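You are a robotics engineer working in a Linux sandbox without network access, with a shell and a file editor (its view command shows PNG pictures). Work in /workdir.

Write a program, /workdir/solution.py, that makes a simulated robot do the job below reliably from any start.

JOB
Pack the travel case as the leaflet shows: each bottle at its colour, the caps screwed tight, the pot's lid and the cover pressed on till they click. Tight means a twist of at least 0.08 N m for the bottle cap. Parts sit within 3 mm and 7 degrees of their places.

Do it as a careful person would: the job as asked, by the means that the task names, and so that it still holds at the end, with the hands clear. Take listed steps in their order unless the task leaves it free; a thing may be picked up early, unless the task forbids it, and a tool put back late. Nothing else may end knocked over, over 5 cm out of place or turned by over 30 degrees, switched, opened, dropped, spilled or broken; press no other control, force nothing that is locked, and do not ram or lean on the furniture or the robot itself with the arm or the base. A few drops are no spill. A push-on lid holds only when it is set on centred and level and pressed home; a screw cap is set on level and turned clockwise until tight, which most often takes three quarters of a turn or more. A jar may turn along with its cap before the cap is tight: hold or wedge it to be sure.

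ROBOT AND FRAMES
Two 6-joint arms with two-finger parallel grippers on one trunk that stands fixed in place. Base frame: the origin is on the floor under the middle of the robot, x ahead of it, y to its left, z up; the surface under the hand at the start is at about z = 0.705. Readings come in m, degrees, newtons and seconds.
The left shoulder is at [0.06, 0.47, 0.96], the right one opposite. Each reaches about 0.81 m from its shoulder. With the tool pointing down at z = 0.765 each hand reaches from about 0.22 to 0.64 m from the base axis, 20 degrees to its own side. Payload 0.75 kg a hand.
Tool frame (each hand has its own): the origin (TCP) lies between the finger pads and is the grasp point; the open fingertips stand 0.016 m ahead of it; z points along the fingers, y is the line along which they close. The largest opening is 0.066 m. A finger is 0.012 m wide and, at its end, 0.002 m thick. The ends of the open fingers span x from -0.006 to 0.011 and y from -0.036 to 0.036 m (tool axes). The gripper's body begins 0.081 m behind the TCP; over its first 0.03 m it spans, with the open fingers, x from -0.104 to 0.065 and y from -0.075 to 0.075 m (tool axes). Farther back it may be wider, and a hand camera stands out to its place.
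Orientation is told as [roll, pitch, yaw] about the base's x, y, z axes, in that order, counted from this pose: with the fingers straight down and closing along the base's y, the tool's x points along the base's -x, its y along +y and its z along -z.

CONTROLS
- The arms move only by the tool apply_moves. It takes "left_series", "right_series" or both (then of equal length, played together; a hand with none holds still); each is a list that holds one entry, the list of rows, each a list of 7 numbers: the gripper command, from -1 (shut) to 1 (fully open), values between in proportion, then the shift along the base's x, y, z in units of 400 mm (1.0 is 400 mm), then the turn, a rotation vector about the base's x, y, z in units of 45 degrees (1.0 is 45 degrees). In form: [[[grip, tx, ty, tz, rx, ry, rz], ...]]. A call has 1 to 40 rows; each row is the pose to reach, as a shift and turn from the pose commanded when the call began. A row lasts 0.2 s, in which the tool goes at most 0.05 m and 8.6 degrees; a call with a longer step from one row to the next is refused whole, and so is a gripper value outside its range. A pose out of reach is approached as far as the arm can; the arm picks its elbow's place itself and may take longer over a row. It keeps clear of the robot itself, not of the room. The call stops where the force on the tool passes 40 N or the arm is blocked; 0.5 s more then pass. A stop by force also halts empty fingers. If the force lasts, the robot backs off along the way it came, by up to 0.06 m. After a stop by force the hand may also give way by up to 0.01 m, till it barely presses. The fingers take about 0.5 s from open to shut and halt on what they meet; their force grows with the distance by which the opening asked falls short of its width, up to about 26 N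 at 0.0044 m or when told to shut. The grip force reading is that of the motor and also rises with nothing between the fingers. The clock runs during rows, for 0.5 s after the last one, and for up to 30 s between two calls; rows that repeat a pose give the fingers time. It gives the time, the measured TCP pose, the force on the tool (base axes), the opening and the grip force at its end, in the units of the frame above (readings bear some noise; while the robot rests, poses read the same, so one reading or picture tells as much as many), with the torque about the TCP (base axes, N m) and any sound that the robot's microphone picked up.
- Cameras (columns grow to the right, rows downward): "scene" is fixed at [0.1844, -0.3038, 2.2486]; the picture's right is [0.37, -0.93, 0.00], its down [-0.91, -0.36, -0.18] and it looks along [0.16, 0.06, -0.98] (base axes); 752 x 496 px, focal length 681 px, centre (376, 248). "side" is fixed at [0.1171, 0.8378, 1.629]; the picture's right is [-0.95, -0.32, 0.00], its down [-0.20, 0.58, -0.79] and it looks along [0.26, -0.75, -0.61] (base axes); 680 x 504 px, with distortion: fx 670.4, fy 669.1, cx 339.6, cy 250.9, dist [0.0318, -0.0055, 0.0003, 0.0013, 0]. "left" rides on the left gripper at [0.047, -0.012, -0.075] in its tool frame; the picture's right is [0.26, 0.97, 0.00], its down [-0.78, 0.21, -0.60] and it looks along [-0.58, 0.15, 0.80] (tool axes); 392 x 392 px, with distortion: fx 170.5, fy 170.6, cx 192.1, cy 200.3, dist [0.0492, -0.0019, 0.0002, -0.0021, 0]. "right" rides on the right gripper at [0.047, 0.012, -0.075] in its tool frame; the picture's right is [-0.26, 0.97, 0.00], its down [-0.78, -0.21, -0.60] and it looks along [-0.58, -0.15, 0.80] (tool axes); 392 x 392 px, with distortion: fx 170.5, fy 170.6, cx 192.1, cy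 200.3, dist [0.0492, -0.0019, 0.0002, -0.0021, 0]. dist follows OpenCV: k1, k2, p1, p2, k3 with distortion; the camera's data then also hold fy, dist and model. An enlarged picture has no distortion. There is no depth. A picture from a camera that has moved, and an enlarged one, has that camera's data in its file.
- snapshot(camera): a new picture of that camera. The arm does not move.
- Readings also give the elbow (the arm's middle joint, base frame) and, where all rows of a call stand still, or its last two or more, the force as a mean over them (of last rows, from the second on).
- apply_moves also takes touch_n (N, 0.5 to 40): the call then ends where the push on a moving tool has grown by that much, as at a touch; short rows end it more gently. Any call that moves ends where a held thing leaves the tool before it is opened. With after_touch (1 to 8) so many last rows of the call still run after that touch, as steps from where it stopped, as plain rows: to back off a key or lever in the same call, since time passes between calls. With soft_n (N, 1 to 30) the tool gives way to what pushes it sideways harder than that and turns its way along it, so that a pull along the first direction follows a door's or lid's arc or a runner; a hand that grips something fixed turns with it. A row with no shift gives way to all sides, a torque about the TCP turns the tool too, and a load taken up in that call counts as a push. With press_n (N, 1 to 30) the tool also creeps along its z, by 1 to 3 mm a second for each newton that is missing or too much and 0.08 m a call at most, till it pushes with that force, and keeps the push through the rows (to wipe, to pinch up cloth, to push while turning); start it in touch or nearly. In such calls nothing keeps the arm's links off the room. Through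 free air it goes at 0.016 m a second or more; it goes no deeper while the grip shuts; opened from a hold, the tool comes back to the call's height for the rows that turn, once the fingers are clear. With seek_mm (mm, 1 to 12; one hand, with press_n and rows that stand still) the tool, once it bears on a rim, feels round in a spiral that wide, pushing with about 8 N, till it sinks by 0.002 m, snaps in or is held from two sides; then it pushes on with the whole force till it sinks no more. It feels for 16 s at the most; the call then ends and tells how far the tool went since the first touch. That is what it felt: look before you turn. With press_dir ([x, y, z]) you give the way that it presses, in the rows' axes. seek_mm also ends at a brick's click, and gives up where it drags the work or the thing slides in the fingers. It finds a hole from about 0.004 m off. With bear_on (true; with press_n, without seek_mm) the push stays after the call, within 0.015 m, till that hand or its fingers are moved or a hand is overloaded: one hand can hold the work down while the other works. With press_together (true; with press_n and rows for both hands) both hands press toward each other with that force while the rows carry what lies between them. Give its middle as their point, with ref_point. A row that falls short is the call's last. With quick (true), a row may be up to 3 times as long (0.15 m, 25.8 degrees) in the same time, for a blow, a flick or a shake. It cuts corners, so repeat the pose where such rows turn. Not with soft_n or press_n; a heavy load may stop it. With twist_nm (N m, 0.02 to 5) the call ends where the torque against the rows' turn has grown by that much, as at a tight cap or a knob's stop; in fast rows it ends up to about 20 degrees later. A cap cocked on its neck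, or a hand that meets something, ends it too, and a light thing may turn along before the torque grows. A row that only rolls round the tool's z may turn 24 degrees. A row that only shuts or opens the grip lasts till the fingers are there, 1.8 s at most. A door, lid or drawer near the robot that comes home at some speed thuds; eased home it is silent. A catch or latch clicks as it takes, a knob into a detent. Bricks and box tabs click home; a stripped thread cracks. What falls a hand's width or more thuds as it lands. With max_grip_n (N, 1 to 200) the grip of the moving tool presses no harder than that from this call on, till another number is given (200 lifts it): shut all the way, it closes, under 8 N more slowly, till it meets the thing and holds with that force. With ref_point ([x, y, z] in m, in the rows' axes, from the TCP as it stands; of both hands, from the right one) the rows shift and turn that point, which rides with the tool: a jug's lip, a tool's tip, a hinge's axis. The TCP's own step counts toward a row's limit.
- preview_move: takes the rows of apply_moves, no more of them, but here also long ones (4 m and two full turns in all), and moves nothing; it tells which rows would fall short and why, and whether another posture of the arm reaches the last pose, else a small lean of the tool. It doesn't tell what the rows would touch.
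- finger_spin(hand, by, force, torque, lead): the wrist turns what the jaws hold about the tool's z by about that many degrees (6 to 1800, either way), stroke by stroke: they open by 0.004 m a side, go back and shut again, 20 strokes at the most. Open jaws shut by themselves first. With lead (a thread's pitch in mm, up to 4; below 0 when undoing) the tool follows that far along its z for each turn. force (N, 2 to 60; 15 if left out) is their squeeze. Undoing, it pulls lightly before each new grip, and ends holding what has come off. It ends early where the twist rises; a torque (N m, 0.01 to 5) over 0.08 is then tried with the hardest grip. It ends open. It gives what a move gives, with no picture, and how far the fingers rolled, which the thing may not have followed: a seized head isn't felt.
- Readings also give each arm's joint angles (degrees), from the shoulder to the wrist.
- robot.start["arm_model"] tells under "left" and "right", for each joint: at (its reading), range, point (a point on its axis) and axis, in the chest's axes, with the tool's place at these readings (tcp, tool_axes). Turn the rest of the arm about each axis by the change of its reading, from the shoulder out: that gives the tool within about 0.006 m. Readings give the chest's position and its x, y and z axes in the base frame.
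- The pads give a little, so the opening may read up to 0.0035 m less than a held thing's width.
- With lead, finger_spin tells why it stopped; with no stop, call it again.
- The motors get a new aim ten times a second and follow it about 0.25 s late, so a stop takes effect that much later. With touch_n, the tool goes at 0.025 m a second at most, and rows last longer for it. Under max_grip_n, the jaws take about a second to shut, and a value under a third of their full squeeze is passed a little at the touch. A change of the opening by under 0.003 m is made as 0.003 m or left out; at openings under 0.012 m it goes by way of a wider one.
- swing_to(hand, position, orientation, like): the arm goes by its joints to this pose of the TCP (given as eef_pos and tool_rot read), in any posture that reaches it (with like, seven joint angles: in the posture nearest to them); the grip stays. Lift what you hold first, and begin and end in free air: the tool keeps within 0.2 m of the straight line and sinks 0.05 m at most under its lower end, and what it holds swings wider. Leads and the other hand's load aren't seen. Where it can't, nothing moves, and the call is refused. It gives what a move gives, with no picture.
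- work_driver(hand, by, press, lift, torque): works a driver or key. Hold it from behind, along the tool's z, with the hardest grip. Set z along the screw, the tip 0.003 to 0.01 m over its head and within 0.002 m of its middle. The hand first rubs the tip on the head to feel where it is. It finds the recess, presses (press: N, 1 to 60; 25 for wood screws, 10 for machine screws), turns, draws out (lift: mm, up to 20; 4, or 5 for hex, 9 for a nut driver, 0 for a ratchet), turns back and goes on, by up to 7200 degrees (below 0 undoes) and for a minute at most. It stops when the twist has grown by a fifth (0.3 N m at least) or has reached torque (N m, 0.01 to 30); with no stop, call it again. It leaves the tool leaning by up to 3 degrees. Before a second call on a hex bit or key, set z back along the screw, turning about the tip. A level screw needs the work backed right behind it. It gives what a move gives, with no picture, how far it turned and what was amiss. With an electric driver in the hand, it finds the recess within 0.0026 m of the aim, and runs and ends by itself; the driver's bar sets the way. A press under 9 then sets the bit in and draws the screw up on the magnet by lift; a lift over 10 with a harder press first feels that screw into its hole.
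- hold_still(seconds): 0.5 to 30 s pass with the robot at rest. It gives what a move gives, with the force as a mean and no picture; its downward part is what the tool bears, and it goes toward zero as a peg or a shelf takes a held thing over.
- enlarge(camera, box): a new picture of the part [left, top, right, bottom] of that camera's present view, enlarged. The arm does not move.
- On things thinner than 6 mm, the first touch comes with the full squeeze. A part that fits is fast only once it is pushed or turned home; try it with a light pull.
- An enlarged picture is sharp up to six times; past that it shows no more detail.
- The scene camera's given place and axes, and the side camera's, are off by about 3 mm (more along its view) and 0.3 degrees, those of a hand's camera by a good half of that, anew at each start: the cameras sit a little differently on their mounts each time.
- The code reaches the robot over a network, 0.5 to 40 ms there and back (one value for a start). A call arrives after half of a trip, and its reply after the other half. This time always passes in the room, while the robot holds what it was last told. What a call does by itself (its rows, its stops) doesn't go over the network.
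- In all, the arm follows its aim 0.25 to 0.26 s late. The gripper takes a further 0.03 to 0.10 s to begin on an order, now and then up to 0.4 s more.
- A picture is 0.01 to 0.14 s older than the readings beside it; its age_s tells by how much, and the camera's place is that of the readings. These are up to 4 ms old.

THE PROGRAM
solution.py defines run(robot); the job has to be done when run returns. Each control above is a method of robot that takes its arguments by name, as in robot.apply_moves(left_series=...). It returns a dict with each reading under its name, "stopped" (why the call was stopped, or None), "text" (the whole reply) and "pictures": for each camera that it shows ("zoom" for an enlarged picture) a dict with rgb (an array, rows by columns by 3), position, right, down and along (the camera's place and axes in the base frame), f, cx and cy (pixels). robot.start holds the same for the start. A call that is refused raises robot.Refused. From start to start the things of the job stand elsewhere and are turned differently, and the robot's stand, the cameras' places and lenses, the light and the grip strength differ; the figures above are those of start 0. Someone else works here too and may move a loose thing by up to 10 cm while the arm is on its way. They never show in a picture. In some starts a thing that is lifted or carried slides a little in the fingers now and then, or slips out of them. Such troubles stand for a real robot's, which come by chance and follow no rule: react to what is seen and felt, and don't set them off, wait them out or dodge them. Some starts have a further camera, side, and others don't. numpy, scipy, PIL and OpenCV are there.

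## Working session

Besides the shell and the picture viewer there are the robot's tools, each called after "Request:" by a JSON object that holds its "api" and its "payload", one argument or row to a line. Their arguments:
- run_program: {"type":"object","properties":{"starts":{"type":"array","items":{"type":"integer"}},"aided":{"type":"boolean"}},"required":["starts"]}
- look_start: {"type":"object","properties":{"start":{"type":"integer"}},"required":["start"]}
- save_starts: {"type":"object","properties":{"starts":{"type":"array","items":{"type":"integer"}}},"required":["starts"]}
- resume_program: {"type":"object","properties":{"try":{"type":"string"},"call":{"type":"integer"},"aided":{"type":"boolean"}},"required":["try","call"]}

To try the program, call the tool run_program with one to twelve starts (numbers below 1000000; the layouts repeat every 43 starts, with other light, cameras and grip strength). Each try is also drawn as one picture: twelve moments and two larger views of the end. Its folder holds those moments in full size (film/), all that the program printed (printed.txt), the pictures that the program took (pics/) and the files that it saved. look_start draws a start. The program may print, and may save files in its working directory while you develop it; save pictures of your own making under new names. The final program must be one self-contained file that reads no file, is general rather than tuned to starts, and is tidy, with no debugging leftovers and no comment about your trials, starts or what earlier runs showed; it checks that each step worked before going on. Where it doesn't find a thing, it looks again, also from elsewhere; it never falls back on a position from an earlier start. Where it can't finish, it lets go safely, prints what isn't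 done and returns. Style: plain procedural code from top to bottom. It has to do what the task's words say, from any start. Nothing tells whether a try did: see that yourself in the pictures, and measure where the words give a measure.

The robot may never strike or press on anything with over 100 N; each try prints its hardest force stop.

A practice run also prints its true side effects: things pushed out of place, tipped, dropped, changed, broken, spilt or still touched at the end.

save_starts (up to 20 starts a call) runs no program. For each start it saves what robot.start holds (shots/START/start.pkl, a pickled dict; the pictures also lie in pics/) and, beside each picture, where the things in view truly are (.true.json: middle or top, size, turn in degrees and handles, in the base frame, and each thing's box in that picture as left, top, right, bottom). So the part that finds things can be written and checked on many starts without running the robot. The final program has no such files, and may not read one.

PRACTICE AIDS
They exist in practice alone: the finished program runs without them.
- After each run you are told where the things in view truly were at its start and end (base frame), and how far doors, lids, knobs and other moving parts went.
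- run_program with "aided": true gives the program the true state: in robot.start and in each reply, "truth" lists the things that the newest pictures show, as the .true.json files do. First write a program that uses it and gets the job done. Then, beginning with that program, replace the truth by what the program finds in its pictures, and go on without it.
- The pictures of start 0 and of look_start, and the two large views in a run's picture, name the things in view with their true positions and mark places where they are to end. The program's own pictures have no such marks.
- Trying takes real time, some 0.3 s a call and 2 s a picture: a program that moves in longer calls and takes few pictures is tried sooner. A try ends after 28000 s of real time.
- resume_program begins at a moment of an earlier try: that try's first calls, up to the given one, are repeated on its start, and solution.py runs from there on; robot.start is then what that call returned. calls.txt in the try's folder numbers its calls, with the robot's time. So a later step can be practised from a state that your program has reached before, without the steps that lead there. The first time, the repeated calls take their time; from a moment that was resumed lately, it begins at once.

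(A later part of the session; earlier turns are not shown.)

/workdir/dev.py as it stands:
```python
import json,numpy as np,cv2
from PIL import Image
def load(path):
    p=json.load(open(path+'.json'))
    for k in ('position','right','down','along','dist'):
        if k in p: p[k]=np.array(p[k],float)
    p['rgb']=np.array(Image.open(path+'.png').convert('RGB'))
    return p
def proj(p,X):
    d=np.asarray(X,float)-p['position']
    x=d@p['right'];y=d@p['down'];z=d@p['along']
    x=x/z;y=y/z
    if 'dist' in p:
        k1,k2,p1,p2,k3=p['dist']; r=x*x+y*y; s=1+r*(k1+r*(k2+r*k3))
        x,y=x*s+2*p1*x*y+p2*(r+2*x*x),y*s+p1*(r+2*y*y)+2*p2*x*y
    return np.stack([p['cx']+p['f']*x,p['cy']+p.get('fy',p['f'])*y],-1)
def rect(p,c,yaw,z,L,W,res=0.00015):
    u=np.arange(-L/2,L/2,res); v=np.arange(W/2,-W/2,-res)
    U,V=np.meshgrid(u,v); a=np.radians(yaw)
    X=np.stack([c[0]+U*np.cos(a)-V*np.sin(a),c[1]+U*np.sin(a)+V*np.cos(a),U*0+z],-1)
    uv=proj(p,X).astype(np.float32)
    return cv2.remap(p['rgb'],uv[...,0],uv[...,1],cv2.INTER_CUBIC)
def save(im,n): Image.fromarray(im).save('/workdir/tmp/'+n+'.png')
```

```bash
mkdir -p /workdir/src && cd /workdir && cat > src/a_arm.py <<'E'
"""Packs the travel case: bottles, caps, pot, lid, soap and cover, in the leaflet's order."""
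from types import SimpleNamespace as Record

import cv2
import numpy as np
from scipy.spatial.transform import Rotation

# ---------------------------------------------------------------- arm model

UP = np.array([0.0, 0.0, 1.0])
DOWN = np.diag([-1.0, 1.0, -1.0])
FLANGE = np.array([[0, 0, 1.0], [0, 1, 0], [-1, 0, 0]])
UPPER, UPPER_BEND = np.hypot(0.05955, 0.3), np.arctan2(0.05955, 0.3)
FORE, HAND = 0.3, 0.1997
LOW = np.radians([-170, -100, 24, -170, 12, -170])
HIGH = np.radians([170, 68, 170, 170, 122, 170])
SLACK = np.radians([0.17, 1.13, 0.48, 0.14, 0.22, 0.25])    # how far friction lets a joint trail
STIFFNESS = np.array([45.0, 100, 210, 45, 45, 11])          # N m per radian
FULL_OPEN = 0.066

world = Record(robot=None, reading=None, arms={}, things={})


class Trouble(Exception):
    """A step did not work out."""


def turn(vector):
    return Rotation.from_rotvec(vector).as_matrix()


def about(axis, angle):
    c, s = np.cos(angle), np.sin(angle)
    i, j = (axis + 1) % 3, (axis + 2) % 3
    R = np.eye(3)
    R[i, i], R[i, j], R[j, i], R[j, j] = c, -s, s, c
    return R


def turn_between(R0, R1):
    return Rotation.from_matrix(R1 @ R0.T).as_rotvec()


def norm(vector):
    return np.linalg.norm(vector, axis=-1)


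def chain(arm, q):
    """Tool position, tool axes, Jacobian and joint places of the ideal arm."""
    A = about(2, q[0])
    B = A @ about(1, q[1] + q[2] - np.pi / 2)
    C = B @ about(0, q[3])
    D = C @ about(1, q[4])
    R = D @ about(0, q[5]) @ FLANGE
    elbow = arm.shoulder + A @ about(1, q[1] + UPPER_BEND)[:, 2] * UPPER
    wrist = elbow + FORE * B[:, 0]
    p = wrist + HAND * R[:, 2]
    axes = np.array([UP, A[:, 1], A[:, 1], B[:, 0], C[:, 1], D[:, 0]])
    places = np.array([arm.shoulder, arm.shoulder, elbow, wrist, wrist, wrist])
    return p, R, np.hstack([np.cross(axes, p - places), axes]).T, places


def tool(arm, q=None):
    """The true pose of the tool at these joint readings (default: the present ones)."""
    p, R = chain(arm, (arm.q if q is None else q) + arm.error[:6])[:2]
    return p + arm.error[6:9], R


def joints(arm, p, R):
    """The joint readings that give this true tool pose, or None where it is out of reach."""
    x, y, z = p - arm.error[6:9] - HAND * R[:, 2] - arm.shoulder
    cosine = (x * x + y * y + z * z - UPPER ** 2 - FORE ** 2) / (2 * UPPER * FORE)
    if abs(cosine) > 1:
        return None
    bend = np.arccos(cosine)
    lean = np.arctan2(np.hypot(x, y), z) - np.arctan2(FORE * np.sin(bend), UPPER + FORE * cosine)
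    waist = np.arctan2(y, x)
    M = (about(2, waist) @ about(1, lean + bend - np.pi / 2)).T @ R @ FLANGE.T
    q = np.array([waist, lean - UPPER_BEND, bend + UPPER_BEND, np.arctan2(M[1, 0], -M[2, 0]),
                  np.arccos(np.clip(M[0, 0], -1, 1)), np.arctan2(M[0, 1], M[0, 2])]) - arm.error[:6]
    return q if (q > LOW).all() and (q < HIGH).all() else None


def line(arm, start, end, gap=0.01):
    """Joint readings along the straight way between two tool poses, or None."""
    spin = turn_between(start[1], end[1])
    count = int(max(norm(end[0] - start[0]) / gap, norm(spin) / 0.1)) + 1
    way = [joints(arm, start[0] + (end[0] - start[0]) * s, turn(spin * s) @ start[1])
           for s in np.arange(count + 1) / count]
    if any(q is None for q in way) or abs(np.diff(way, axis=0)).max() > 0.6:
        return None
    return way[1:]


# ---------------------------------------------------------------- moving

def take_reading(reading):
    world.reading = reading
    for arm in world.arms.values():
        arm.q = np.radians(np.delete(reading[arm.name + "_joint angles"], 2)) * arm.signs
        arm.width = reading[arm.name + "_width"]
    return reading


def command_for(arm, q, slack):
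    """The joint command under which the arm rests at q: it makes up for sag, friction and push."""
    sag = np.radians([0, -1.0 - 1.6 * np.sin(q[1] + UPPER_BEND), -1.0, 0, 0, 0])
    return q + sag + SLACK * slack + arm.push


def play(arm, commands, pace=0.04, rest=1, **options):
    """Sends joint commands as rows; the first of them is the one now in force."""
    poses = [chain(arm, commands[0])[:2]]
    for q0, q1 in zip(commands, commands[1:]):
        p, R = chain(arm, q1)[:2]
        spin = max(norm(turn_between(poses[-1][1], R)), abs(q1 - q0).max())
        count = int(1.15 * max(norm(p - poses[-1][0]) / pace, spin / 0.15)) + 1
        poses += [chain(arm, q0 + (q1 - q0) * (i + 1) / count)[:2] for i in range(count)]
    poses += poses[-1:] * rest
    grip = 2 * arm.opening / FULL_OPEN - 1
    for first in range(0, len(poses) - 1, 40):
        p0, R0 = poses[first]
        rows = [[grip, *((p - p0) / 0.4), *(np.degrees(turn_between(R0, R)) / 45)]
                for p, R in poses[first + 1:first + 41]]
        series = {arm.name + "_series": [np.array(rows).tolist()]}
        if take_reading(world.robot.apply_moves(**series, **options))["stopped"]:
            return False
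    return True


def follow(arm, way, **options):
    """Leads the joints through a list of readings, taking up each joint's slack as it turns round."""
    commands, last = [command_for(arm, arm.q, arm.slack)], arm.q
    for q in way:
        slack = np.where(abs(q - last) > 4e-4, 0.9 * np.sign(q - last), arm.slack)
        if len(commands) == 1 and (slack != arm.slack).any():
            commands.append(command_for(arm, last, slack))
        commands.append(command_for(arm, q, slack))
        arm.slack, last = slack, q
    return play(arm, commands, **options)


def settle(arm, q, within=0.0005):
    """Corrects the arm till it rests at q."""
    for _ in range(6):
        (p, R), (p1, R1) = tool(arm), tool(arm, q)
        if norm(p1 - p) < within and norm(turn_between(R, R1)) < 12 * within:
            return True
        follow(arm, [q], rest=0)
    return False


def set_opening(arm, opening, **options):
    arm.opening = float(np.clip(opening, 0, FULL_OPEN))
    play(arm, [command_for(arm, arm.q, arm.slack)], rest=4, **options)


def set_push(arm, force, seconds=1.0):
    """Loads the soft joints so that a tool in touch pushes with this force and keeps its tilt."""
    before = command_for(arm, arm.q, arm.slack)
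    arm.push = chain(arm, arm.q)[2][:3].T @ force / STIFFNESS
    after = command_for(arm, arm.q, arm.slack)
    return play(arm, list(np.linspace(before, after, int(seconds / 0.2) + 1)))


def wake(robot):
    world.robot, world.things = robot, {}
    world.arms = {name: Record(name=name, side=side, shoulder=np.array([0.06, 0.47 * side, 0.96]),
                               signs=np.array([-side, 1, 1, -side, 1, -side]), error=np.zeros(12),
                               slack=np.zeros(6), push=np.zeros(6), opening=FULL_OPEN, held=None)
                  for name, side in (("left", 1), ("right", -1))}
    take_reading(robot.start)

E
cat > src/x_exp1.py <<'E'
import pickle
def run(robot):
    wake(robot); rng=np.random.default_rng(2); log=[]; data=[]
    L,Rr=world.arms['left'],world.arms['right']
    orig=robot.apply_moves
    def note(): return {k:v for k,v in world.reading.items() if k not in('pictures','truth')}
    park={'left':np.array([0.33,0.5,1.08]),'right':np.array([0.27,-0.45,1.13])}
    for a in (L,Rr): follow(a,[joints(a,np.array([0.33,a.side*0.22,1.1]),DOWN),joints(a,park[a.name],DOWN)])
    B=np.array([t for t in robot.start['truth'] if 'board' in t['name']][0]['centre'])
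    for a in (L,Rr):
        follow(a,[joints(a,np.array([0.33,a.side*0.22,1.1]),DOWN)])
        k=0
        while k<8:
            p=np.array([rng.uniform(0.28,0.52),B[1]+a.side*rng.uniform(-0.02,0.22 if a.side>0 else 0.12),rng.uniform(0.89,0.93)])
            yaw=np.radians(rng.uniform(-110,110)-a.side*20)
            R=about(2,yaw)@DOWN; q=joints(a,p,R)
            if q is None or joints(a,p-0.04*UP,R) is None: continue
            k+=1
            for goal,way in ((q,[q]),(joints(a,p-0.04*UP,R),0)):
                if way==0: way=line(a,tool(a),tool(a,goal))
                q0=a.q.copy(); s0=a.slack.copy(); follow(a,way); log.append((a.name,'big',q0,s0,goal,a.q.copy(),a.slack.copy(),note()))
                errs=[]
                for it in range(5):
                    e=norm(tool(a)[0]-tool(a,goal)[0]); errs.append(round(e*1000,1))
                    if e<0.0003: break
                    q0=a.q.copy(); s0=a.slack.copy(); follow(a,[goal],rest=0); log.append((a.name,'small',q0,s0,goal,a.q.copy(),a.slack.copy(),note()))
                print(a.name,k,errs,round(world.reading['time_s'],1))
            data.append((a.name,robot.snapshot(camera=a.name)['pictures'][a.name],note()))
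            if k in (3,6):
                data.append((a.name+'zoom',robot.enlarge(camera=a.name,box=[92,120,292,320])['pictures']['zoom'],note()))
            if k==6:
                for w in (0.032,0):
                    set_opening(a,w); data.append((a.name+'zoom',robot.enlarge(camera=a.name,box=[92,120,292,320])['pictures']['zoom'],note()))
                set_opening(a,0.066)
        follow(a,[joints(a,np.array([0.33,a.side*0.22,1.1]),DOWN),joints(a,park[a.name],DOWN)])
    pickle.dump((log,data),open('data.pkl','wb'))
E
cat > build.sh <<'E'
#!/bin/bash
# usage: build.sh [extra part]  -> solution.py
cd /workdir; cat $(ls src/[a-w]_*.py) ${1:+src/$1.py} > solution.py; python3 -c "import solution"
E
chmod +x build.sh; ./build.sh x_exp1; python3 - <<'E'
import pickle,solution as S,numpy as np
class R: start=pickle.load(open('/workdir/shots/0/start.pkl','rb'))
S.wake(R)
for a in S.world.arms.values():
    p,Rm=S.tool(a); print(p,R.start[a.name+'_eef_pos'],np.degrees(S.joints(a,p,Rm)-a.q))
E
```

```text
[0.33958636 0.10032057 0.98347409] [0.3398, 0.0997, 0.9836] [ 0.00000000e+00 -3.18055468e-15  1.27222187e-14 -1.94869497e-16
 -1.27222187e-14  0.00000000e+00]
[ 0.39727764 -0.2717244   0.98537014] [0.3969, -0.2722, 0.9853] [-1.27222187e-14 -1.27222187e-14 -1.27222187e-14 -3.72721252e-16
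  3.81666562e-14  0.00000000e+00]
```

Request:
{"api": "run_program", "payload": {
  "starts": [5,3,9,12],
  "aided": true
}}

```text
start 5: the program ran to its end; ended at 251 s after 224 calls; force stops 0; side effects: none; picture: runs/008_start5/film.png
truly, at the start (base frame, m): travel case middle [0.409, 0.054, 0.726], turned -92.0 degrees; pink travel bottle middle [0.472, 0.282, 0.75], turned -65.0 degrees; yellow travel bottle middle [0.509, 0.203, 0.75], turned 26.0 degrees; green travel bottle middle [0.364, 0.224, 0.75], turned 73.0 degrees; travel cream pot middle [0.268, 0.024, 0.729], turned -130.0 degrees; guest soap middle [0.346, -0.175, 0.739], turned -120.0 degrees; bottle cap middle [0.273, 0.078, 0.72], turned 1.0 degrees; bottle cap middle [0.298, 0.202, 0.72], turned 61.0 degrees; bottle cap middle [0.273, 0.26, 0.72], turned 27.0 degrees; pot lid middle [0.267, -0.145, 0.717], turned 42.0 degrees; clear case cover middle [0.517, -0.085, 0.759], turned -92.0 degrees; travel kit board middle [0.404, 0.055, 0.708], turned -92.0 degrees; travel case leaflet middle [0.392, -0.458, 0.838], turned -110.0 degrees
truly, at the end (base frame, m): travel case middle [0.409, 0.054, 0.726], turned -92.0 degrees; pink travel bottle middle [0.472, 0.282, 0.75], turned -65.0 degrees; yellow travel bottle middle [0.509, 0.203, 0.75], turned 26.0 degrees; green travel bottle middle [0.364, 0.224, 0.75], turned 73.0 degrees; travel cream pot middle [0.268, 0.024, 0.729], turned -130.0 degrees; guest soap middle [0.346, -0.175, 0.739], turned -120.0 degrees; bottle cap middle [0.273, 0.078, 0.72], turned 1.0 degrees; bottle cap middle [0.298, 0.202, 0.72], turned 61.0 degrees; bottle cap middle [0.273, 0.26, 0.72], turned 27.0 degrees; pot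 lid middle [0.267, -0.145, 0.717], turned 42.0 degrees; clear case cover middle [0.517, -0.085, 0.759], turned -92.0 degrees; travel case leaflet middle [0.392, -0.458, 0.838], turned -110.0 degrees
64(2.3)] 55.6
left 4 [np.float64(1.5), np.float64(2.3), np.float64(1.3), np.float64(0.9), np.float64(2.0)] 62.0
left 5 [np.float64(4.3), np.float64(1.3), np.float64(1.1), np.float64(0.9), np.float64(1.8)] 70.3
left 5 [np.float64(1.2), np.float64(1.4), np.float64(0.8), np.float64(1.1), np.float64(1.2)] 77.0
left 6 [np.float64(3.1), np.float64(1.5), np.float64(0.5), np.float64(2.0), np.float64(3.6)] 86.6
left 6 [np.float64(1.7), np.float64(2.3), np.float64(1.5), np.float64(1.6), np.float64(0.6)] 93.2
left 7 [np.float64(2.1), np.float64(2.1), np.float64(2.3), np.float64(1.7), np.float64(2.5)] 104.5
left 7 [np.float64(1.0), np.float64(2.6), np.float64(1.4), np.float64(0.9), np.float64(2.9)] 110.8
left 8 [np.float64(3.8), np.float64(1.0), np.float64(0.9), np.float64(1.3), np.float64(1.9)] 117.9
left 8 [np.float64(1.1), np.float64(1.2), np.float64(2.1), np.float64(0.6), np.float64(2.4)] 124.4
right 1 [np.float64(9.0), np.float64(4.6), np.float64(3.3), np.float64(3.9), np.float64(7.6)] 139.4
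right 1 [np.float64(3.4), np.float64(2.3), np.float64(1.5), np.float64(4.0), np.float64(2.9)] 145.6
right 2 [np.float64(5.6), np.float64(0.9), np.float64(4.9), np.float64(2.8), np.float64(4.6)] 151.8
right 2 [np.float64(2.4), np.float64(6.3), np.float64(1.8), np.float64(2.3), np.float64(1.2)] 158.4
right 3 [np.float64(3.2), np.float64(7.6), np.float64(4.2), np.float64(2.7), np.float64(5.1)] 165.7
right 3 [np.float64(2.5), np.float64(3.5), np.float64(6.5), np.float64(4.0), np.float64(1.6)] 172.2
right 4 [np.float64(2.5), np.float64(1.0), np.float64(1.5), np.float64(7.8), np.float64(7.5)] 178.6
right 4 [np.float64(6.0), np.float64(2.8), np.float64(4.5), np.float64(5.3), np.float64(6.0)] 185.2
right 5 [np.float64(1.6), np.float64(2.5), np.float64(0.7), np.float64(1.1), np.float64(1.7)] 192.9
right 5 [np.float64(2.2), np.float64(2.1), np.float64(3.7), np.float64(1.6), np.float64(2.2)] 199.5
right 6 [np.float64(3.8), np.float64(1.5), np.float64(0.9), np.float64(1.6), np.float64(3.6)] 208.3
right 6 [np.float64(5.0), np.float64(5.4), np.float64(0.3), np.float64(3.0), np.float64(2.9)] 214.9
right 7 [np.float64(4.7), np.float64(5.0), np.float64(2.5), np.float64(3.6), np.float64(1.0)] 226.9
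right 7 [np.float64(3.4), np.float64(5.6), np.float64(2.4), np.float64(1.3), np.float64(2.6)] 233.4
right 8 [np.float64(6.9), np.float64(3.1), np.float64(3.8), np.float64(3.3), np.float64(4.9)] 239.6
right 8 [np.float64(5.7), np.float64(1.8), np.float64(2.9), np.float64(2.4), np.float64(2.3)] 245.9

start 3: the program ran to its end; ended at 255 s after 225 calls; force stops 0; side effects: none; picture: runs/008_start3/film.png
truly, at the start (base frame, m): travel case middle [0.474, -0.033, 0.726], turned -90.0 degrees; pink travel bottle middle [0.614, 0.223, 0.75], turned 14.0 degrees; yellow travel bottle middle [0.534, 0.083, 0.75], turned -81.0 degrees; green travel bottle middle [0.467, 0.171, 0.75], turned -164.0 degrees; travel cream pot middle [0.315, -0.196, 0.729], turned -140.0 degrees; guest soap middle [0.401, -0.164, 0.739], turned -111.0 degrees; bottle cap middle [0.373, 0.008, 0.72], turned 113.0 degrees; bottle cap middle [0.338, 0.126, 0.72], turned 130.0 degrees; bottle cap middle [0.448, 0.233, 0.718], turned -173.0 degrees; pot lid middle [0.409, -0.275, 0.717], turned -90.0 degrees; clear case cover middle [0.594, -0.097, 0.739], turned -72.0 degrees; travel kit board middle [0.469, -0.033, 0.708], turned -90.0 degrees
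truly, at the end (base frame, m): travel case middle [0.474, -0.033, 0.726], turned -90.0 degrees; pink travel bottle middle [0.614, 0.223, 0.75], turned 14.0 degrees; yellow travel bottle middle [0.534, 0.083, 0.75], turned -81.0 degrees; green travel bottle middle [0.467, 0.171, 0.75], turned -164.0 degrees; travel cream pot middle [0.315, -0.196, 0.729], turned -140.0 degrees; guest soap middle [0.401, -0.164, 0.739], turned -111.0 degrees; bottle cap middle [0.373, 0.008, 0.72], turned 113.0 degrees; bottle cap middle [0.338, 0.126, 0.72], turned 130.0 degrees; bottle cap middle [0.448, 0.233, 0.718], turned -173.0 degrees; pot lid middle [0.409, -0.275, 0.717], turned -90.0 degrees; clear case cover middle [0.594, -0.097, 0.739], turned -72.0 degrees; travel case leaflet middle [0.458, -0.548, 0.838], turned -106.0 degrees
64(0.9), np.float64(0.8), np.float64(0.7)] 58.5
left 4 [np.float64(3.4), np.float64(1.3), np.float64(1.0), np.float64(1.4), np.float64(0.9)] 64.9
left 5 [np.float64(5.7), np.float64(1.0), np.float64(0.6), np.float64(2.4), np.float64(5.4)] 73.5
left 5 [np.float64(5.8), np.float64(1.6), np.float64(1.1), np.float64(0.4), np.float64(0.6)] 80.0
left 6 [np.float64(5.1), np.float64(2.3), np.float64(1.3), np.float64(1.0), np.float64(1.1)] 89.6
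left 6 [np.float64(3.3), np.float64(3.1), np.float64(1.0), np.float64(0.7), np.float64(4.5)] 95.9
left 7 [np.float64(1.7), np.float64(1.8), np.float64(0.2)] 104.7
left 7 [np.float64(2.3), np.float64(0.4), np.float64(0.6), np.float64(1.4), np.float64(1.4)] 111.3
left 8 [np.float64(5.4), np.float64(1.6), np.float64(0.6), np.float64(1.6), np.float64(4.2)] 118.6
left 8 [np.float64(5.0), np.float64(1.0), np.float64(2.6), np.float64(1.0), np.float64(3.7)] 125.2
right 1 [np.float64(6.1), np.float64(2.1), np.float64(1.0), np.float64(1.7), np.float64(1.9)] 139.6
right 1 [np.float64(1.1), np.float64(3.4), np.float64(2.6), np.float64(1.6), np.float64(2.6)] 146.2
right 2 [np.float64(1.5), np.float64(2.8), np.float64(1.5), np.float64(1.9), np.float64(3.2)] 152.3
right 2 [np.float64(2.0), np.float64(3.0), np.float64(3.2), np.float64(0.7), np.float64(1.8)] 159.0
right 3 [np.float64(4.6), np.float64(1.0), np.float64(1.1), np.float64(7.2), np.float64(4.9)] 166.0
right 3 [np.float64(5.0), np.float64(2.1), np.float64(1.0), np.float64(2.0), np.float64(2.2)] 172.4
right 4 [np.float64(4.0), np.float64(6.4), np.float64(3.7), np.float64(2.4), np.float64(2.5)] 180.1
right 4 [np.float64(1.5), np.float64(1.9), np.float64(4.3), np.float64(3.9), np.float64(1.6)] 186.6
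right 5 [np.float64(6.9), np.float64(0.9), np.float64(4.5), np.float64(2.7), np.float64(1.0)] 193.8
right 5 [np.float64(3.8), np.float64(1.5), np.float64(2.0), np.float64(2.0), np.float64(1.8)] 200.1
right 6 [np.float64(2.4), np.float64(0.5), np.float64(0.7), np.float64(3.3), np.float64(1.1)] 209.1
right 6 [np.float64(3.3), np.float64(1.1), np.float64(5.2), np.float64(5.0), np.float64(1.1)] 215.5
right 7 [np.float64(0.4), np.float64(3.3), np.float64(1.8), np.float64(2.7), np.float64(1.8)] 230.7
right 7 [np.float64(1.3), np.float64(3.1), np.float64(0.7), np.float64(0.7), np.float64(3.2)] 237.1
right 8 [np.float64(2.7), np.float64(2.4), np.float64(3.8), np.float64(2.4), np.float64(1.8)] 243.8
right 8 [np.float64(1.4), np.float64(1.2), np.float64(3.1), np.float64(2.5), np.float64(0.8)] 250.4

start 9: the program ran to its end; ended at 251 s after 228 calls; force stops 0; side effects: none; picture: runs/008_start9/film.png
truly, at the start (base frame, m): travel case middle [0.417, -0.124, 0.726], turned 167.0 degrees; pink travel bottle middle [0.572, 0.115, 0.75], turned 107.0 degrees; yellow travel bottle middle [0.548, 0.012, 0.75], turned 30.0 degrees; green travel bottle middle [0.43, 0.126, 0.75], turned 86.0 degrees; travel cream pot middle [0.348, -0.289, 0.729], turned -134.0 degrees; guest soap middle [0.509, -0.293, 0.739], turned 4.0 degrees; bottle cap middle [0.36, -0.02, 0.72], turned -90.0 degrees; bottle cap middle [0.325, 0.04, 0.72], turned 150.0 degrees; bottle cap middle [0.3, 0.116, 0.72], turned -46.0 degrees; pot lid middle [0.359, -0.375, 0.717], turned 91.0 degrees; clear case cover middle [0.593, -0.221, 0.739], turned 95.0 degrees; travel case leaflet middle [0.445, -0.644, 0.838], turned -110.0 degrees; travel kit board middle [0.455,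 -0.12, 0.708], turned -90.0 degrees; cotton wipe middle [0.74, -0.333, 0.707], its own corners [[0.699, -0.383, 0.706], [0.764, -0.39, 0.708], [0.78, -0.283, 0.706], [0.715, -0.276, 0.707]], 100% lying open; cotton wipe middle [0.776, -0.453, 0.726], its own corners [[0.78, -0.496, 0.724], [0.813, -0.438, 0.724], [0.814, -0.435, 0.726], [0.782, -0.493, 0.727]], 57% lying open; cotton wipe middle [0.772, -0.451, 0.721], its own corners [[0.767, -0.409, 0.721], [0.735, -0.467, 0.72], [0.734, -0.469, 0.722], [0.766, -0.411, 0.724]], 57% lying open
truly, at the end (base frame, m): travel case middle [0.417, -0.124, 0.726], turned 167.0 degrees; pink travel bottle middle [0.572, 0.115, 0.75], turned 107.0 degrees; yellow travel bottle middle [0.548, 0.012, 0.75], turned 30.0 degrees; green travel bottle middle [0.43, 0.126, 0.75], turned 86.0 degrees; travel cream pot middle [0.348, -0.289, 0.729], turned -134.0 degrees; guest soap middle [0.509, -0.293, 0.739], turned 4.0 degrees; bottle cap middle [0.36, -0.02, 0.72], turned -90.0 degrees; bottle cap middle [0.325, 0.04, 0.72], turned 150.0 degrees; bottle cap middle [0.3, 0.116, 0.72], turned -46.0 degrees; pot lid middle [0.359, -0.375, 0.717], turned 91.0 degrees; clear case cover middle [0.593, -0.221, 0.739], turned 95.0 degrees; travel case leaflet middle [0.445, -0.644, 0.838], turned -110.0 degrees
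64(2.6)] 60.3
left 4 [np.float64(1.4), np.float64(5.3), np.float64(1.8), np.float64(2.7), np.float64(2.6)] 66.9
left 5 [np.float64(5.2), np.float64(0.4), np.float64(3.6), np.float64(1.1), np.float64(2.6)] 73.4
left 5 [np.float64(2.6), np.float64(1.4), np.float64(2.6), np.float64(2.7), np.float64(2.5)] 80.0
left 6 [np.float64(3.6), np.float64(1.7), np.float64(0.6), np.float64(2.0), np.float64(2.7)] 87.5
left 6 [np.float64(1.8), np.float64(3.6), np.float64(1.5), np.float64(1.8), np.float64(3.8)] 94.1
left 7 [np.float64(4.2), np.float64(2.3), np.float64(0.4), np.float64(1.2), np.float64(2.7)] 106.0
left 7 [np.float64(4.0), np.float64(2.5), np.float64(0.9), np.float64(4.9), np.float64(3.2)] 112.3
left 8 [np.float64(1.3), np.float64(2.8), np.float64(1.1), np.float64(2.4), np.float64(1.7)] 119.8
left 8 [np.float64(1.8), np.float64(0.7), np.float64(2.7), np.float64(1.7), np.float64(1.4)] 126.0
right 1 [np.float64(4.1), np.float64(1.1), np.float64(2.4), np.float64(0.8), np.float64(1.2)] 141.7
right 1 [np.float64(2.1), np.float64(1.2), np.float64(2.3), np.float64(1.9), np.float64(2.0)] 148.2
right 2 [np.float64(3.8), np.float64(1.8), np.float64(0.7), np.float64(3.0), np.float64(1.7)] 156.3
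right 2 [np.float64(2.6), np.float64(0.5), np.float64(1.6), np.float64(1.3), np.float64(1.9)] 162.7
right 3 [np.float64(4.5), np.float64(0.3), np.float64(0.4), np.float64(5.5), np.float64(3.4)] 169.2
right 3 [np.float64(1.5), np.float64(3.8), np.float64(4.2), np.float64(5.3), np.float64(2.5)] 175.7
right 4 [np.float64(6.4), np.float64(1.1), np.float64(0.9), np.float64(1.1), np.float64(0.6)] 183.1
right 4 [np.float64(2.3), np.float64(1.8), np.float64(2.4), np.float64(1.4), np.float64(1.4)] 189.8
right 5 [np.float64(1.7), np.float64(2.1), np.float64(1.3), np.float64(2.4), np.float64(2.1)] 195.7
right 5 [np.float64(2.3), np.float64(1.0), np.float64(2.6), np.float64(2.4), np.float64(0.6)] 202.2
right 6 [np.float64(9.2), np.float64(1.6), np.float64(0.8), np.float64(1.1), np.float64(1.7)] 210.1
right 6 [np.float64(8.8), np.float64(1.2), np.float64(2.4), np.float64(1.7), np.float64(0.7)] 216.7
right 7 [np.float64(1.8), np.float64(1.5), np.float64(4.0), np.float64(1.9), np.float64(0.6)] 227.6
right 7 [np.float64(2.0), np.float64(2.5), np.float64(3.2), np.float64(1.1), np.float64(2.1)] 234.1
right 8 [np.float64(4.1), np.float64(1.6), np.float64(2.5), np.float64(2.3), np.float64(1.1)] 240.6
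right 8 [np.float64(1.7), np.float64(2.8), np.float64(2.1), np.float64(1.3), np.float64(1.8)] 247.2

start 12: the program ran to its end; ended at 251 s after 225 calls; force stops 0; side effects: none; picture: runs/008_start12/film.png
truly, at the start (base frame, m): travel case middle [0.407, -0.084, 0.726], turned -90.0 degrees; pink travel bottle middle [0.547, 0.094, 0.75], turned 104.0 degrees; yellow travel bottle middle [0.463, 0.058, 0.75], turned 31.0 degrees; green travel bottle middle [0.414, 0.173, 0.75], turned 86.0 degrees; travel cream pot middle [0.344, -0.19, 0.729], turned -12.0 degrees; guest soap middle [0.497, -0.336, 0.739], turned -125.0 degrees; bottle cap middle [0.302, -0.059, 0.72], turned 150.0 degrees; bottle cap middle [0.336, 0.055, 0.72], turned -95.0 degrees; bottle cap middle [0.352, 0.14, 0.72], turned -15.0 degrees; pot lid middle [0.297, -0.311, 0.717], turned -40.0 degrees; clear case cover middle [0.546, -0.104, 0.739], turned 126.0 degrees; travel kit board middle [0.402, -0.084, 0.708], turned -90.0 degrees; cotton wipe middle [0.69, -0.283, 0.707], its own corners [[0.649, -0.333, 0.706], [0.714, -0.339, 0.708], [0.731, -0.232, 0.706], [0.665, -0.226, 0.707]], 100% lying open; cotton wipe middle [0.726, -0.403, 0.726], its own corners [[0.731, -0.445, 0.724], [0.763, -0.388, 0.724], [0.764, -0.385, 0.726], [0.732, -0.443, 0.727]], 57% lying open; travel case leaflet middle [0.41, -0.604, 0.838], turned -108.0 degrees; cotton wipe middle [0.722, -0.401, 0.721], its own corners [[0.717, -0.359, 0.721], [0.685, -0.416, 0.72], [0.685, -0.419, 0.722], [0.716, -0.361, 0.724]], 57% lying open
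truly, at the end (base frame, m): travel case middle [0.407, -0.084, 0.726], turned -90.0 degrees; pink travel bottle middle [0.547, 0.094, 0.75], turned 104.0 degrees; yellow travel bottle middle [0.463, 0.058, 0.75], turned 31.0 degrees; green travel bottle middle [0.414, 0.173, 0.75], turned 86.0 degrees; travel cream pot middle [0.344, -0.19, 0.729], turned -12.0 degrees; guest soap middle [0.497, -0.336, 0.739], turned -125.0 degrees; bottle cap middle [0.302, -0.059, 0.72], turned 150.0 degrees; bottle cap middle [0.336, 0.055, 0.72], turned -95.0 degrees; bottle cap middle [0.352, 0.14, 0.72], turned -15.0 degrees; pot lid middle [0.297, -0.311, 0.717], turned -40.0 degrees; clear case cover middle [0.546, -0.104, 0.739], turned 126.0 degrees; travel case leaflet middle [0.41, -0.604, 0.838], turned -108.0 degrees
64(1.2), np.float64(1.3), np.float64(1.5)] 59.3
left 4 [np.float64(0.6), np.float64(1.0), np.float64(0.6), np.float64(0.4), np.float64(1.7)] 65.8
left 5 [np.float64(3.4), np.float64(1.3), np.float64(0.8), np.float64(4.5), np.float64(4.5)] 71.8
left 5 [np.float64(5.5), np.float64(3.3), np.float64(0.6), np.float64(1.1), np.float64(1.3)] 78.4
left 6 [np.float64(4.0), np.float64(3.1), np.float64(0.4), np.float64(2.0), np.float64(0.3)] 84.7
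left 6 [np.float64(0.5), np.float64(1.9), np.float64(1.9), np.float64(2.2), np.float64(1.9)] 91.0
left 7 [np.float64(5.2), np.float64(1.4), np.float64(1.2), np.float64(0.7), np.float64(4.7)] 103.2
left 7 [np.float64(1.7), np.float64(1.0), np.float64(1.5), np.float64(2.3), np.float64(3.2)] 109.7
left 8 [np.float64(1.1), np.float64(4.1), np.float64(2.1), np.float64(3.4), np.float64(3.3)] 115.9
left 8 [np.float64(1.8), np.float64(5.5), np.float64(3.5), np.float64(2.6), np.float64(4.2)] 122.4
right 1 [np.float64(7.5), np.float64(2.6), np.float64(2.9), np.float64(1.9), np.float64(2.2)] 136.3
right 1 [np.float64(1.2), np.float64(1.3), np.float64(3.7), np.float64(1.8), np.float64(1.4)] 142.8
right 2 [np.float64(5.7), np.float64(5.8), np.float64(2.2), np.float64(3.6), np.float64(3.3)] 150.3
right 2 [np.float64(3.8), np.float64(1.2), np.float64(0.8), np.float64(1.3), np.float64(0.6)] 156.4
right 3 [np.float64(3.4), np.float64(2.3), np.float64(3.7), np.float64(0.5), np.float64(1.8)] 163.4
right 3 [np.float64(1.7), np.float64(1.5), np.float64(3.0), np.float64(0.9), np.float64(2.7)] 169.7
right 4 [np.float64(2.5), np.float64(1.6), np.float64(0.3)] 176.3
right 4 [np.float64(3.0), np.float64(4.2), np.float64(1.4), np.float64(1.0), np.float64(1.2)] 182.6
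right 5 [np.float64(6.2), np.float64(3.6), np.float64(1.0), np.float64(1.4), np.float64(1.8)] 193.1
right 5 [np.float64(2.1), np.float64(1.8), np.float64(2.5), np.float64(1.9), np.float64(1.3)] 199.6
right 6 [np.float64(1.7), np.float64(2.0), np.float64(1.9), np.float64(2.7), np.float64(1.9)] 206.1
right 6 [np.float64(2.6), np.float64(2.1), np.float64(3.0), np.float64(0.9), np.float64(0.8)] 212.5
right 7 [np.float64(6.9), np.float64(1.6), np.float64(1.2), np.float64(0.4), np.float64(1.3)] 225.0
right 7 [np.float64(1.9), np.float64(0.5), np.float64(1.8), np.float64(1.5), np.float64(0.9)] 231.2
right 8 [np.float64(4.1), np.float64(0.7), np.float64(0.9), np.float64(3.2), np.float64(2.5)] 239.3
right 8 [np.float64(1.9), np.float64(1.2), np.float64(1.8), np.float64(2.5), np.float64(2.2)] 245.7
```

```bash
cd /workdir && cat > an8.py <<'E'
import pickle,numpy as np,solution as S,sys
np.set_printoptions(precision=2,suppress=True,linewidth=200,floatmode='fixed',sign=' ')
log,data=pickle.load(open('runs/008_start5/data.pkl','rb'))
for n,k,q0,s0,g,q1,s1,r in log[108:132]:
    dc=np.degrees(g-q0+S.SLACK*(s1-s0)); dq=np.degrees(q1-q0)
    print(n[0],k[0],'want',np.degrees(g-q0),'dcmd',dc,'dq',dq)
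E
python3 an8.py
```

```text
r s want [ 0.03 -0.36  1.04  0.10 -0.18 -0.18] dcmd [ 0.03 -0.36  1.91  0.35 -0.18 -0.63] dq [ 0.00 -0.30  1.80  0.20 -0.70 -0.30]
r s want [ 0.03 -0.06 -0.76 -0.10  0.52  0.12] dcmd [ 0.03 -0.06 -1.62 -0.35  0.92  0.57] dq [ 0.00  0.00 -1.70 -0.30  1.30  0.00]
r b want [ 0.03 -1.04 10.49  0.20 -9.35  0.12] dcmd [ 0.03  0.99 11.35  0.45 -9.74  0.12] dq [ 0.20 -0.70  9.90  0.30 -9.20  0.50]
r s want [-0.17 -0.34  0.59 -0.10 -0.15 -0.38] dcmd [-0.48 -2.38  0.59 -0.35 -0.15 -0.83] dq [-0.40 -0.20  1.40  0.00 -0.50 -0.80]
r s want [ 0.23 -0.14 -0.81 -0.10  0.35  0.42] dcmd [ 0.53 -0.14 -1.67 -0.10  0.75  0.87] dq [ 0.30 -0.10 -1.20 -0.20  0.50  0.70]
r s want [-0.07 -0.04  0.39  0.10 -0.15 -0.28] dcmd [-0.38 -0.04  1.25  0.35 -0.54 -0.73] dq [-0.10 -0.10  0.10  0.10 -0.10 -0.20]
r s want [ 0.03  0.06  0.29  0.00 -0.05 -0.08] dcmd [ 0.33  2.09  0.29  0.00 -0.05 -0.08] dq [ 0.10  0.20  0.20  0.00  0.00 -0.30]
r s want [-0.07 -0.14  0.09  0.00 -0.05  0.22] dcmd [-0.38 -2.18  0.09  0.00 -0.05  0.67] dq [-0.30  0.00  0.00  0.20  0.00  0.00]
r b want [-2.69 -3.39  2.11 -0.20  1.18 50.55] dcmd [-2.69 -3.39  2.11 -0.45  1.57 50.55] dq [-3.00 -4.00  3.50  0.30  0.70 50.30]
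r s want [ 0.31  0.61 -1.39 -0.50  0.48  0.25] dcmd [ 0.61  2.65 -2.25 -0.50  0.48  0.25] dq [ 0.30  0.40 -2.30  0.00  0.70  0.30]
r s want [ 0.01  0.21  0.91 -0.50 -0.22 -0.05] dcmd [ 0.01  0.21  1.78 -0.50 -0.62 -0.50] dq [ 0.10  0.10  1.90 -0.60 -1.00 -0.10]
r s want [-0.09  0.11 -0.99  0.10  0.78  0.05] dcmd [-0.40  0.11 -1.85  0.35  1.17  0.50] dq [-0.20  0.30 -1.80  0.10  1.30  0.00]
r s want [ 0.11 -0.19  0.81  0.00 -0.52  0.05] dcmd [ 0.41 -2.22  1.68  0.00 -0.92  0.05] dq [ 0.10  0.10  1.20  0.10 -0.60  0.10]
r s want [ 0.01 -0.29 -0.39 -0.10  0.08 -0.05] dcmd [ 0.01 -0.29 -1.25 -0.35  0.47 -0.50] dq [ 0.10 -0.20 -1.20 -0.30  0.20 -0.10]
r b want [-0.09  0.81  6.76  0.20 -6.97  0.05] dcmd [-0.09  2.85  7.62  0.45 -7.37  0.05] dq [ 0.10  0.80  6.50  0.20 -6.80 -0.10]
r s want [-0.19  0.01  0.26  0.00 -0.17  0.15] dcmd [-0.50  0.01  0.26  0.00 -0.17  0.60] dq [-0.50  0.30  0.20  0.20 -0.10  0.30]
r s want [ 0.31 -0.29  0.06 -0.20 -0.07 -0.15] dcmd [ 0.61 -2.32  0.06 -0.45 -0.07 -0.60] dq [ 0.50  0.00  0.70 -0.50 -0.40  0.00]
r s want [-0.19 -0.29 -0.64  0.30  0.33 -0.15] dcmd [-0.50 -0.29 -1.50  0.55  0.72 -0.15] dq [-0.30 -0.20 -1.50  0.30  0.90 -0.30]
r s want [ 0.11 -0.09  0.86  0.00 -0.57  0.15] dcmd [ 0.41 -0.09  1.72  0.00 -0.97  0.60] dq [ 0.20 -0.40  1.70  0.00 -1.30  0.10]
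r s want [-0.09  0.31 -0.84  0.00  0.73  0.05] dcmd [-0.40  2.35 -1.70  0.00  1.12  0.05] dq [-0.20  0.10 -1.90  0.10  1.70  0.30]
r b want [ 13.01   6.53 -20.29  -0.10  14.06  31.03] dcmd [ 13.32   6.53 -20.29  -0.35  14.06  31.03] dq [ 12.90   4.70 -17.00   0.50  12.30  30.80]
r s want [ 0.11  1.83 -3.29 -0.60  1.76  0.23] dcmd [ 0.11  1.83 -3.29 -0.60  1.76  0.23] dq [ 0.00  1.40 -2.30 -0.10  1.10  0.40]
r s want [ 0.11  0.43 -0.99 -0.50  0.66 -0.17] dcmd [ 0.11  0.43 -0.99 -0.50  0.66 -0.62] dq [ 0.10  0.90 -2.00 -0.80  1.10 -0.40]
r s want [ 0.01 -0.47  1.01  0.30 -0.44  0.23] dcmd [ 0.01 -2.50  1.87  0.55 -0.84  0.68] dq [ 0.10 -1.00  3.50  0.20 -1.80  0.50]
```

```bash
cd /workdir && cat > src/x_exp2.py <<'E'
import pickle
def run(robot):
    wake(robot); rng=np.random.default_rng(3); log=[]
    def note(): return {k:v for k,v in world.reading.items() if k not in('pictures','truth')}
    for name,p in (('left',[0.36,0.22,0.92]),('right',[0.47,-0.08,0.90])):
        a=world.arms[name]; p=np.array(p)
        r=take_reading(robot.swing_to(hand=name,position=list(p),orientation=[0,0,0])); print(r['text'][:300])
        c=joints(a,p,DOWN); c0=c.copy(); log.append((name,c.copy(),0,note()))
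        d=np.ones(6)
        for k in range(50):
            d=np.where(rng.random(6)<0.3,-d,d); d=np.where(abs(c-c0)>4*SLACK+0.01,-np.sign(c-c0),d)
            step=d*SLACK*rng.choice([0,0.15,0.3,0.6,1.0,2.0],6)
            n=int(rng.choice([1,1,4]))
            play(a,list(np.linspace(c,c+step,n+1)),rest=0); c=c+step; log.append((name,c.copy(),n,note()))
            if k%2==0: take_reading(robot.hold_still(seconds=1.0)); log.append((name,c.copy(),0,note()))
        take_reading(robot.swing_to(hand=name,position=[0.33,a.side*0.3,1.1],orientation=[0,0,0]))
    pickle.dump(log,open('data.pkl','wb'))
E
./build.sh x_exp2
```

```text
(no output)
```

Request:
{"api": "run_program", "payload": {
  "starts": [5],
  "aided": true
}}

```text
start 5: the program ran to its end; ended at 178 s after 154 calls; force stops 0; side effects: none; picture: runs/009_start5/film.png
truly, at the start (base frame, m): travel case middle [0.409, 0.054, 0.726], turned -92.0 degrees; pink travel bottle middle [0.472, 0.282, 0.75], turned -65.0 degrees; yellow travel bottle middle [0.509, 0.203, 0.75], turned 26.0 degrees; green travel bottle middle [0.364, 0.224, 0.75], turned 73.0 degrees; travel cream pot middle [0.268, 0.024, 0.729], turned -130.0 degrees; guest soap middle [0.346, -0.175, 0.739], turned -120.0 degrees; bottle cap middle [0.273, 0.078, 0.72], turned 1.0 degrees; bottle cap middle [0.298, 0.202, 0.72], turned 61.0 degrees; bottle cap middle [0.273, 0.26, 0.72], turned 27.0 degrees; pot lid middle [0.267, -0.145, 0.717], turned 42.0 degrees; clear case cover middle [0.517, -0.085, 0.759], turned -92.0 degrees; travel kit board middle [0.404, 0.055, 0.708], turned -92.0 degrees; travel case leaflet middle [0.392, -0.458, 0.838], turned -110.0 degrees
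truly, at the end (base frame, m): travel case middle [0.409, 0.054, 0.726], turned -92.0 degrees; pink travel bottle middle [0.472, 0.282, 0.75], turned -65.0 degrees; yellow travel bottle middle [0.509, 0.203, 0.75], turned 26.0 degrees; green travel bottle middle [0.364, 0.224, 0.75], turned 73.0 degrees; travel cream pot middle [0.268, 0.024, 0.729], turned -130.0 degrees; guest soap middle [0.346, -0.175, 0.739], turned -120.0 degrees; bottle cap middle [0.273, 0.078, 0.72], turned 1.0 degrees; bottle cap middle [0.298, 0.202, 0.72], turned 61.0 degrees; bottle cap middle [0.273, 0.26, 0.72], turned 27.0 degrees; pot lid middle [0.267, -0.145, 0.717], turned 42.0 degrees; clear case cover middle [0.517, -0.085, 0.759], turned -92.0 degrees; travel case leaflet middle [0.392, -0.458, 0.838], turned -110.0 degrees
time_s: 1.1
left_eef_pos: [0.3606, 0.2217, 0.9197]
left_tool_rot: [0.3, 0.2, -0.2]
left_wrist_force: [1.4, -1.0, 3.3]
left_moment: [0.2, 0.12, -0.07]
left_width: 0.066
left_grip_force: 0.1
left_joint angles: [39.6, 11.4, 0.0, 102.8, -0.1, 66.2, 39.3]
left_elbow: [0.1509, 0.395, 1.2421]
right_eef_pos
time_s: 91.0
left_eef_pos: [0.3319, 0.298, 1.0875]
left_tool_rot: [1.0, 1.7, 0.0]
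left_wrist_force: [-0.3, -0.5, -4.2]
left_moment: [-0.15, -0.18, 0.01]
left_width: 0.066
left_grip_force: 0.1
left_joint angles: [32.3, -5.6, 0.0, 91.2, 0.1, 96.4, 32.2]
left_elbow: [0.0849, 0.454, 1.264]
right_eef_pos
```

```bash
cd /workdir && cat > an9.py <<'E'
import pickle,numpy as np,solution as S,sys,cv2
from dev import save
np.set_printoptions(precision=2,suppress=True,linewidth=200,floatmode='fixed',sign=' ')
log=pickle.load(open(sys.argv[1]+'/data.pkl','rb'))
im=np.full((6*170,1400,3),255,np.uint8)
for hi,h in enumerate(('left','right')):
    sg=np.array([-1,1,1,-1,1,-1]) if h=='left' else 1
    E=[e for e in log if e[0]==h]; C=np.degrees([e[1] for e in E]); Q=np.array([np.delete(e[3][h+'_joint angles'],2)*sg for e in E])
    for j in range(6):
        lo=min(C[:,j].min(),Q[:,j].min()); hi_=max(C[:,j].max(),Q[:,j].max())
        for X,col in ((C,(255,0,0)),(Q,(0,0,255))):
            P=np.c_[hi*700+10+np.arange(len(E))*9,j*170+160-(X[:,j]-lo)/(hi_-lo)*150].astype(np.int32)
            cv2.polylines(im,[P],False,col,1)
            for p,e in zip(P,E): cv2.circle(im,tuple(map(int,p)),2,col if e[2] else (0,160,0),-1)
        cv2.putText(im,'%.1f'%(hi_-lo),(hi*700+5,j*170+15),0,0.5,(0,0,0))
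save(im,'a')
E
python3 an9.py runs/009_start5
```

```text
(no output)
```

View /workdir/tmp/a.png

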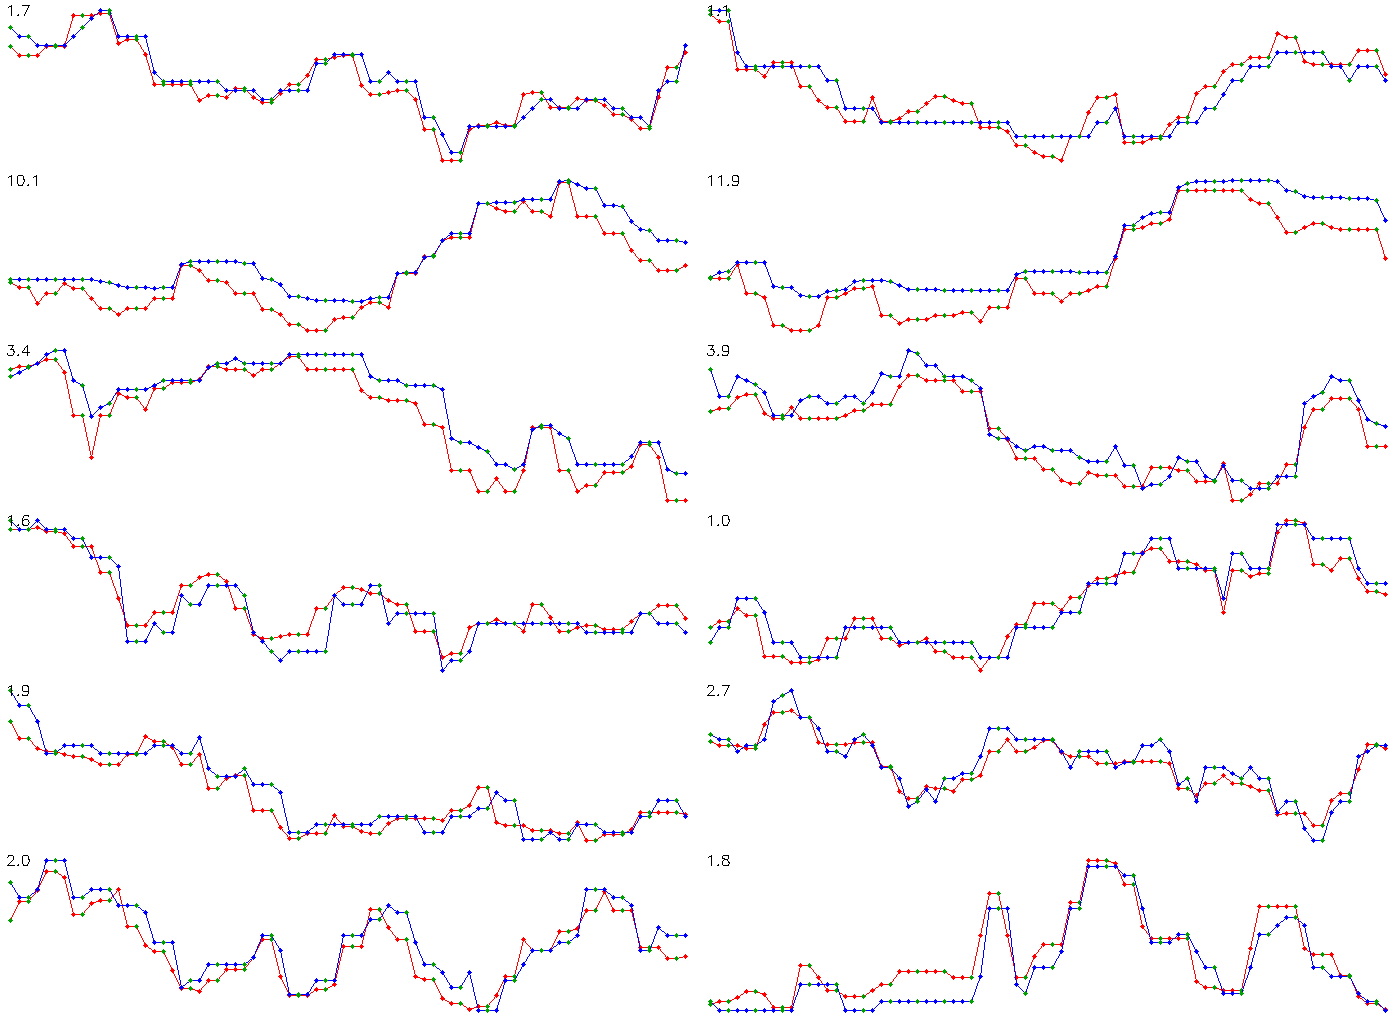

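```bash
cd /workdir && head -c 900 runs/009_start5/calls.txt; cat > src/x_exp3.py <<'E'
import pickle
def run(robot):
    wake(robot); log=[]
    def note(): return {k:v for k,v in world.reading.items() if k not in('pictures','truth')}
    name='left'
    take_reading(robot.swing_to(hand=name,position=[0.42,0.1,0.90],orientation=[0,0,0])); log.append(('swing',note()))
    def step(tag,d,n=1,r=(0,0,0),rest=0):
        rows=[[1.0]+[x*min(1,(i+1)/n)/400 for x in d]+[x*min(1,(i+1)/n)/45 for x in r] for i in range(n+rest)]
        take_reading(robot.apply_moves(left_series=[rows])); log.append((tag,note()))
    for k in range(5): step('zero',(0,0,0))
    for k in range(10): step('z-.5',(0,0,-0.5))
    for k in range(4): step('zero5',(0,0,0),5)
    for k in range(8): step('z-2',(0,0,-2))
    for k in range(10): step('x+.5',(0.5,0,0))
    for k in range(6): step('x+.5 r4',(0.5,0,0),rest=4)
    for k in range(8): step('rz.2',(0,0,0),r=(0,0,0.2))
    pickle.dump(log,open('data.pkl','wb'))
E
./build.sh x_exp3
```

```text
1 1.1 s swing_to
2 1.9 s apply_moves
3 3.4 s hold_still
4 4.7 s apply_moves
5 5.4 s apply_moves
6 6.9 s hold_still
7 8.3 s apply_moves
8 9.0 s apply_moves
9 10.5 s hold_still
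10 11.2 s apply_moves
11 11.9 s apply_moves
12 13.5 s hold_still
13 14.2 s apply_moves
14 15.5 s apply_moves
15 17.0 s hold_still
16 18.4 s apply_moves
17 19.7 s apply_moves
18 21.2 s hold_still
19 21.9 s apply_moves
20 22.6 s apply_moves
21 24.1 s hold_still
22 24.9 s apply_moves
23 25.6 s apply_moves
24 27.1 s hold_still
25 28.4 s apply_moves
26 29.8 s apply_moves
27 31.3 s hold_still
28 32.0 s apply_moves
29 32.7 s apply_moves
30 34.2 s hold_still
31 35.8 s apply_moves
32 36.5 s apply_moves
33 38.0 s hold_still
34 38.7 s apply_moves
35 40.0 s apply_moves
36 41.6 s hold_still
37 42.3 s apply_moves
38 43.6 s apply_moves
39 45.1 s hold_still
40 45.9 s apply_moves
41 47.2 s apply_moves
42 48.7 s hold_still
43 49.6 s 
```

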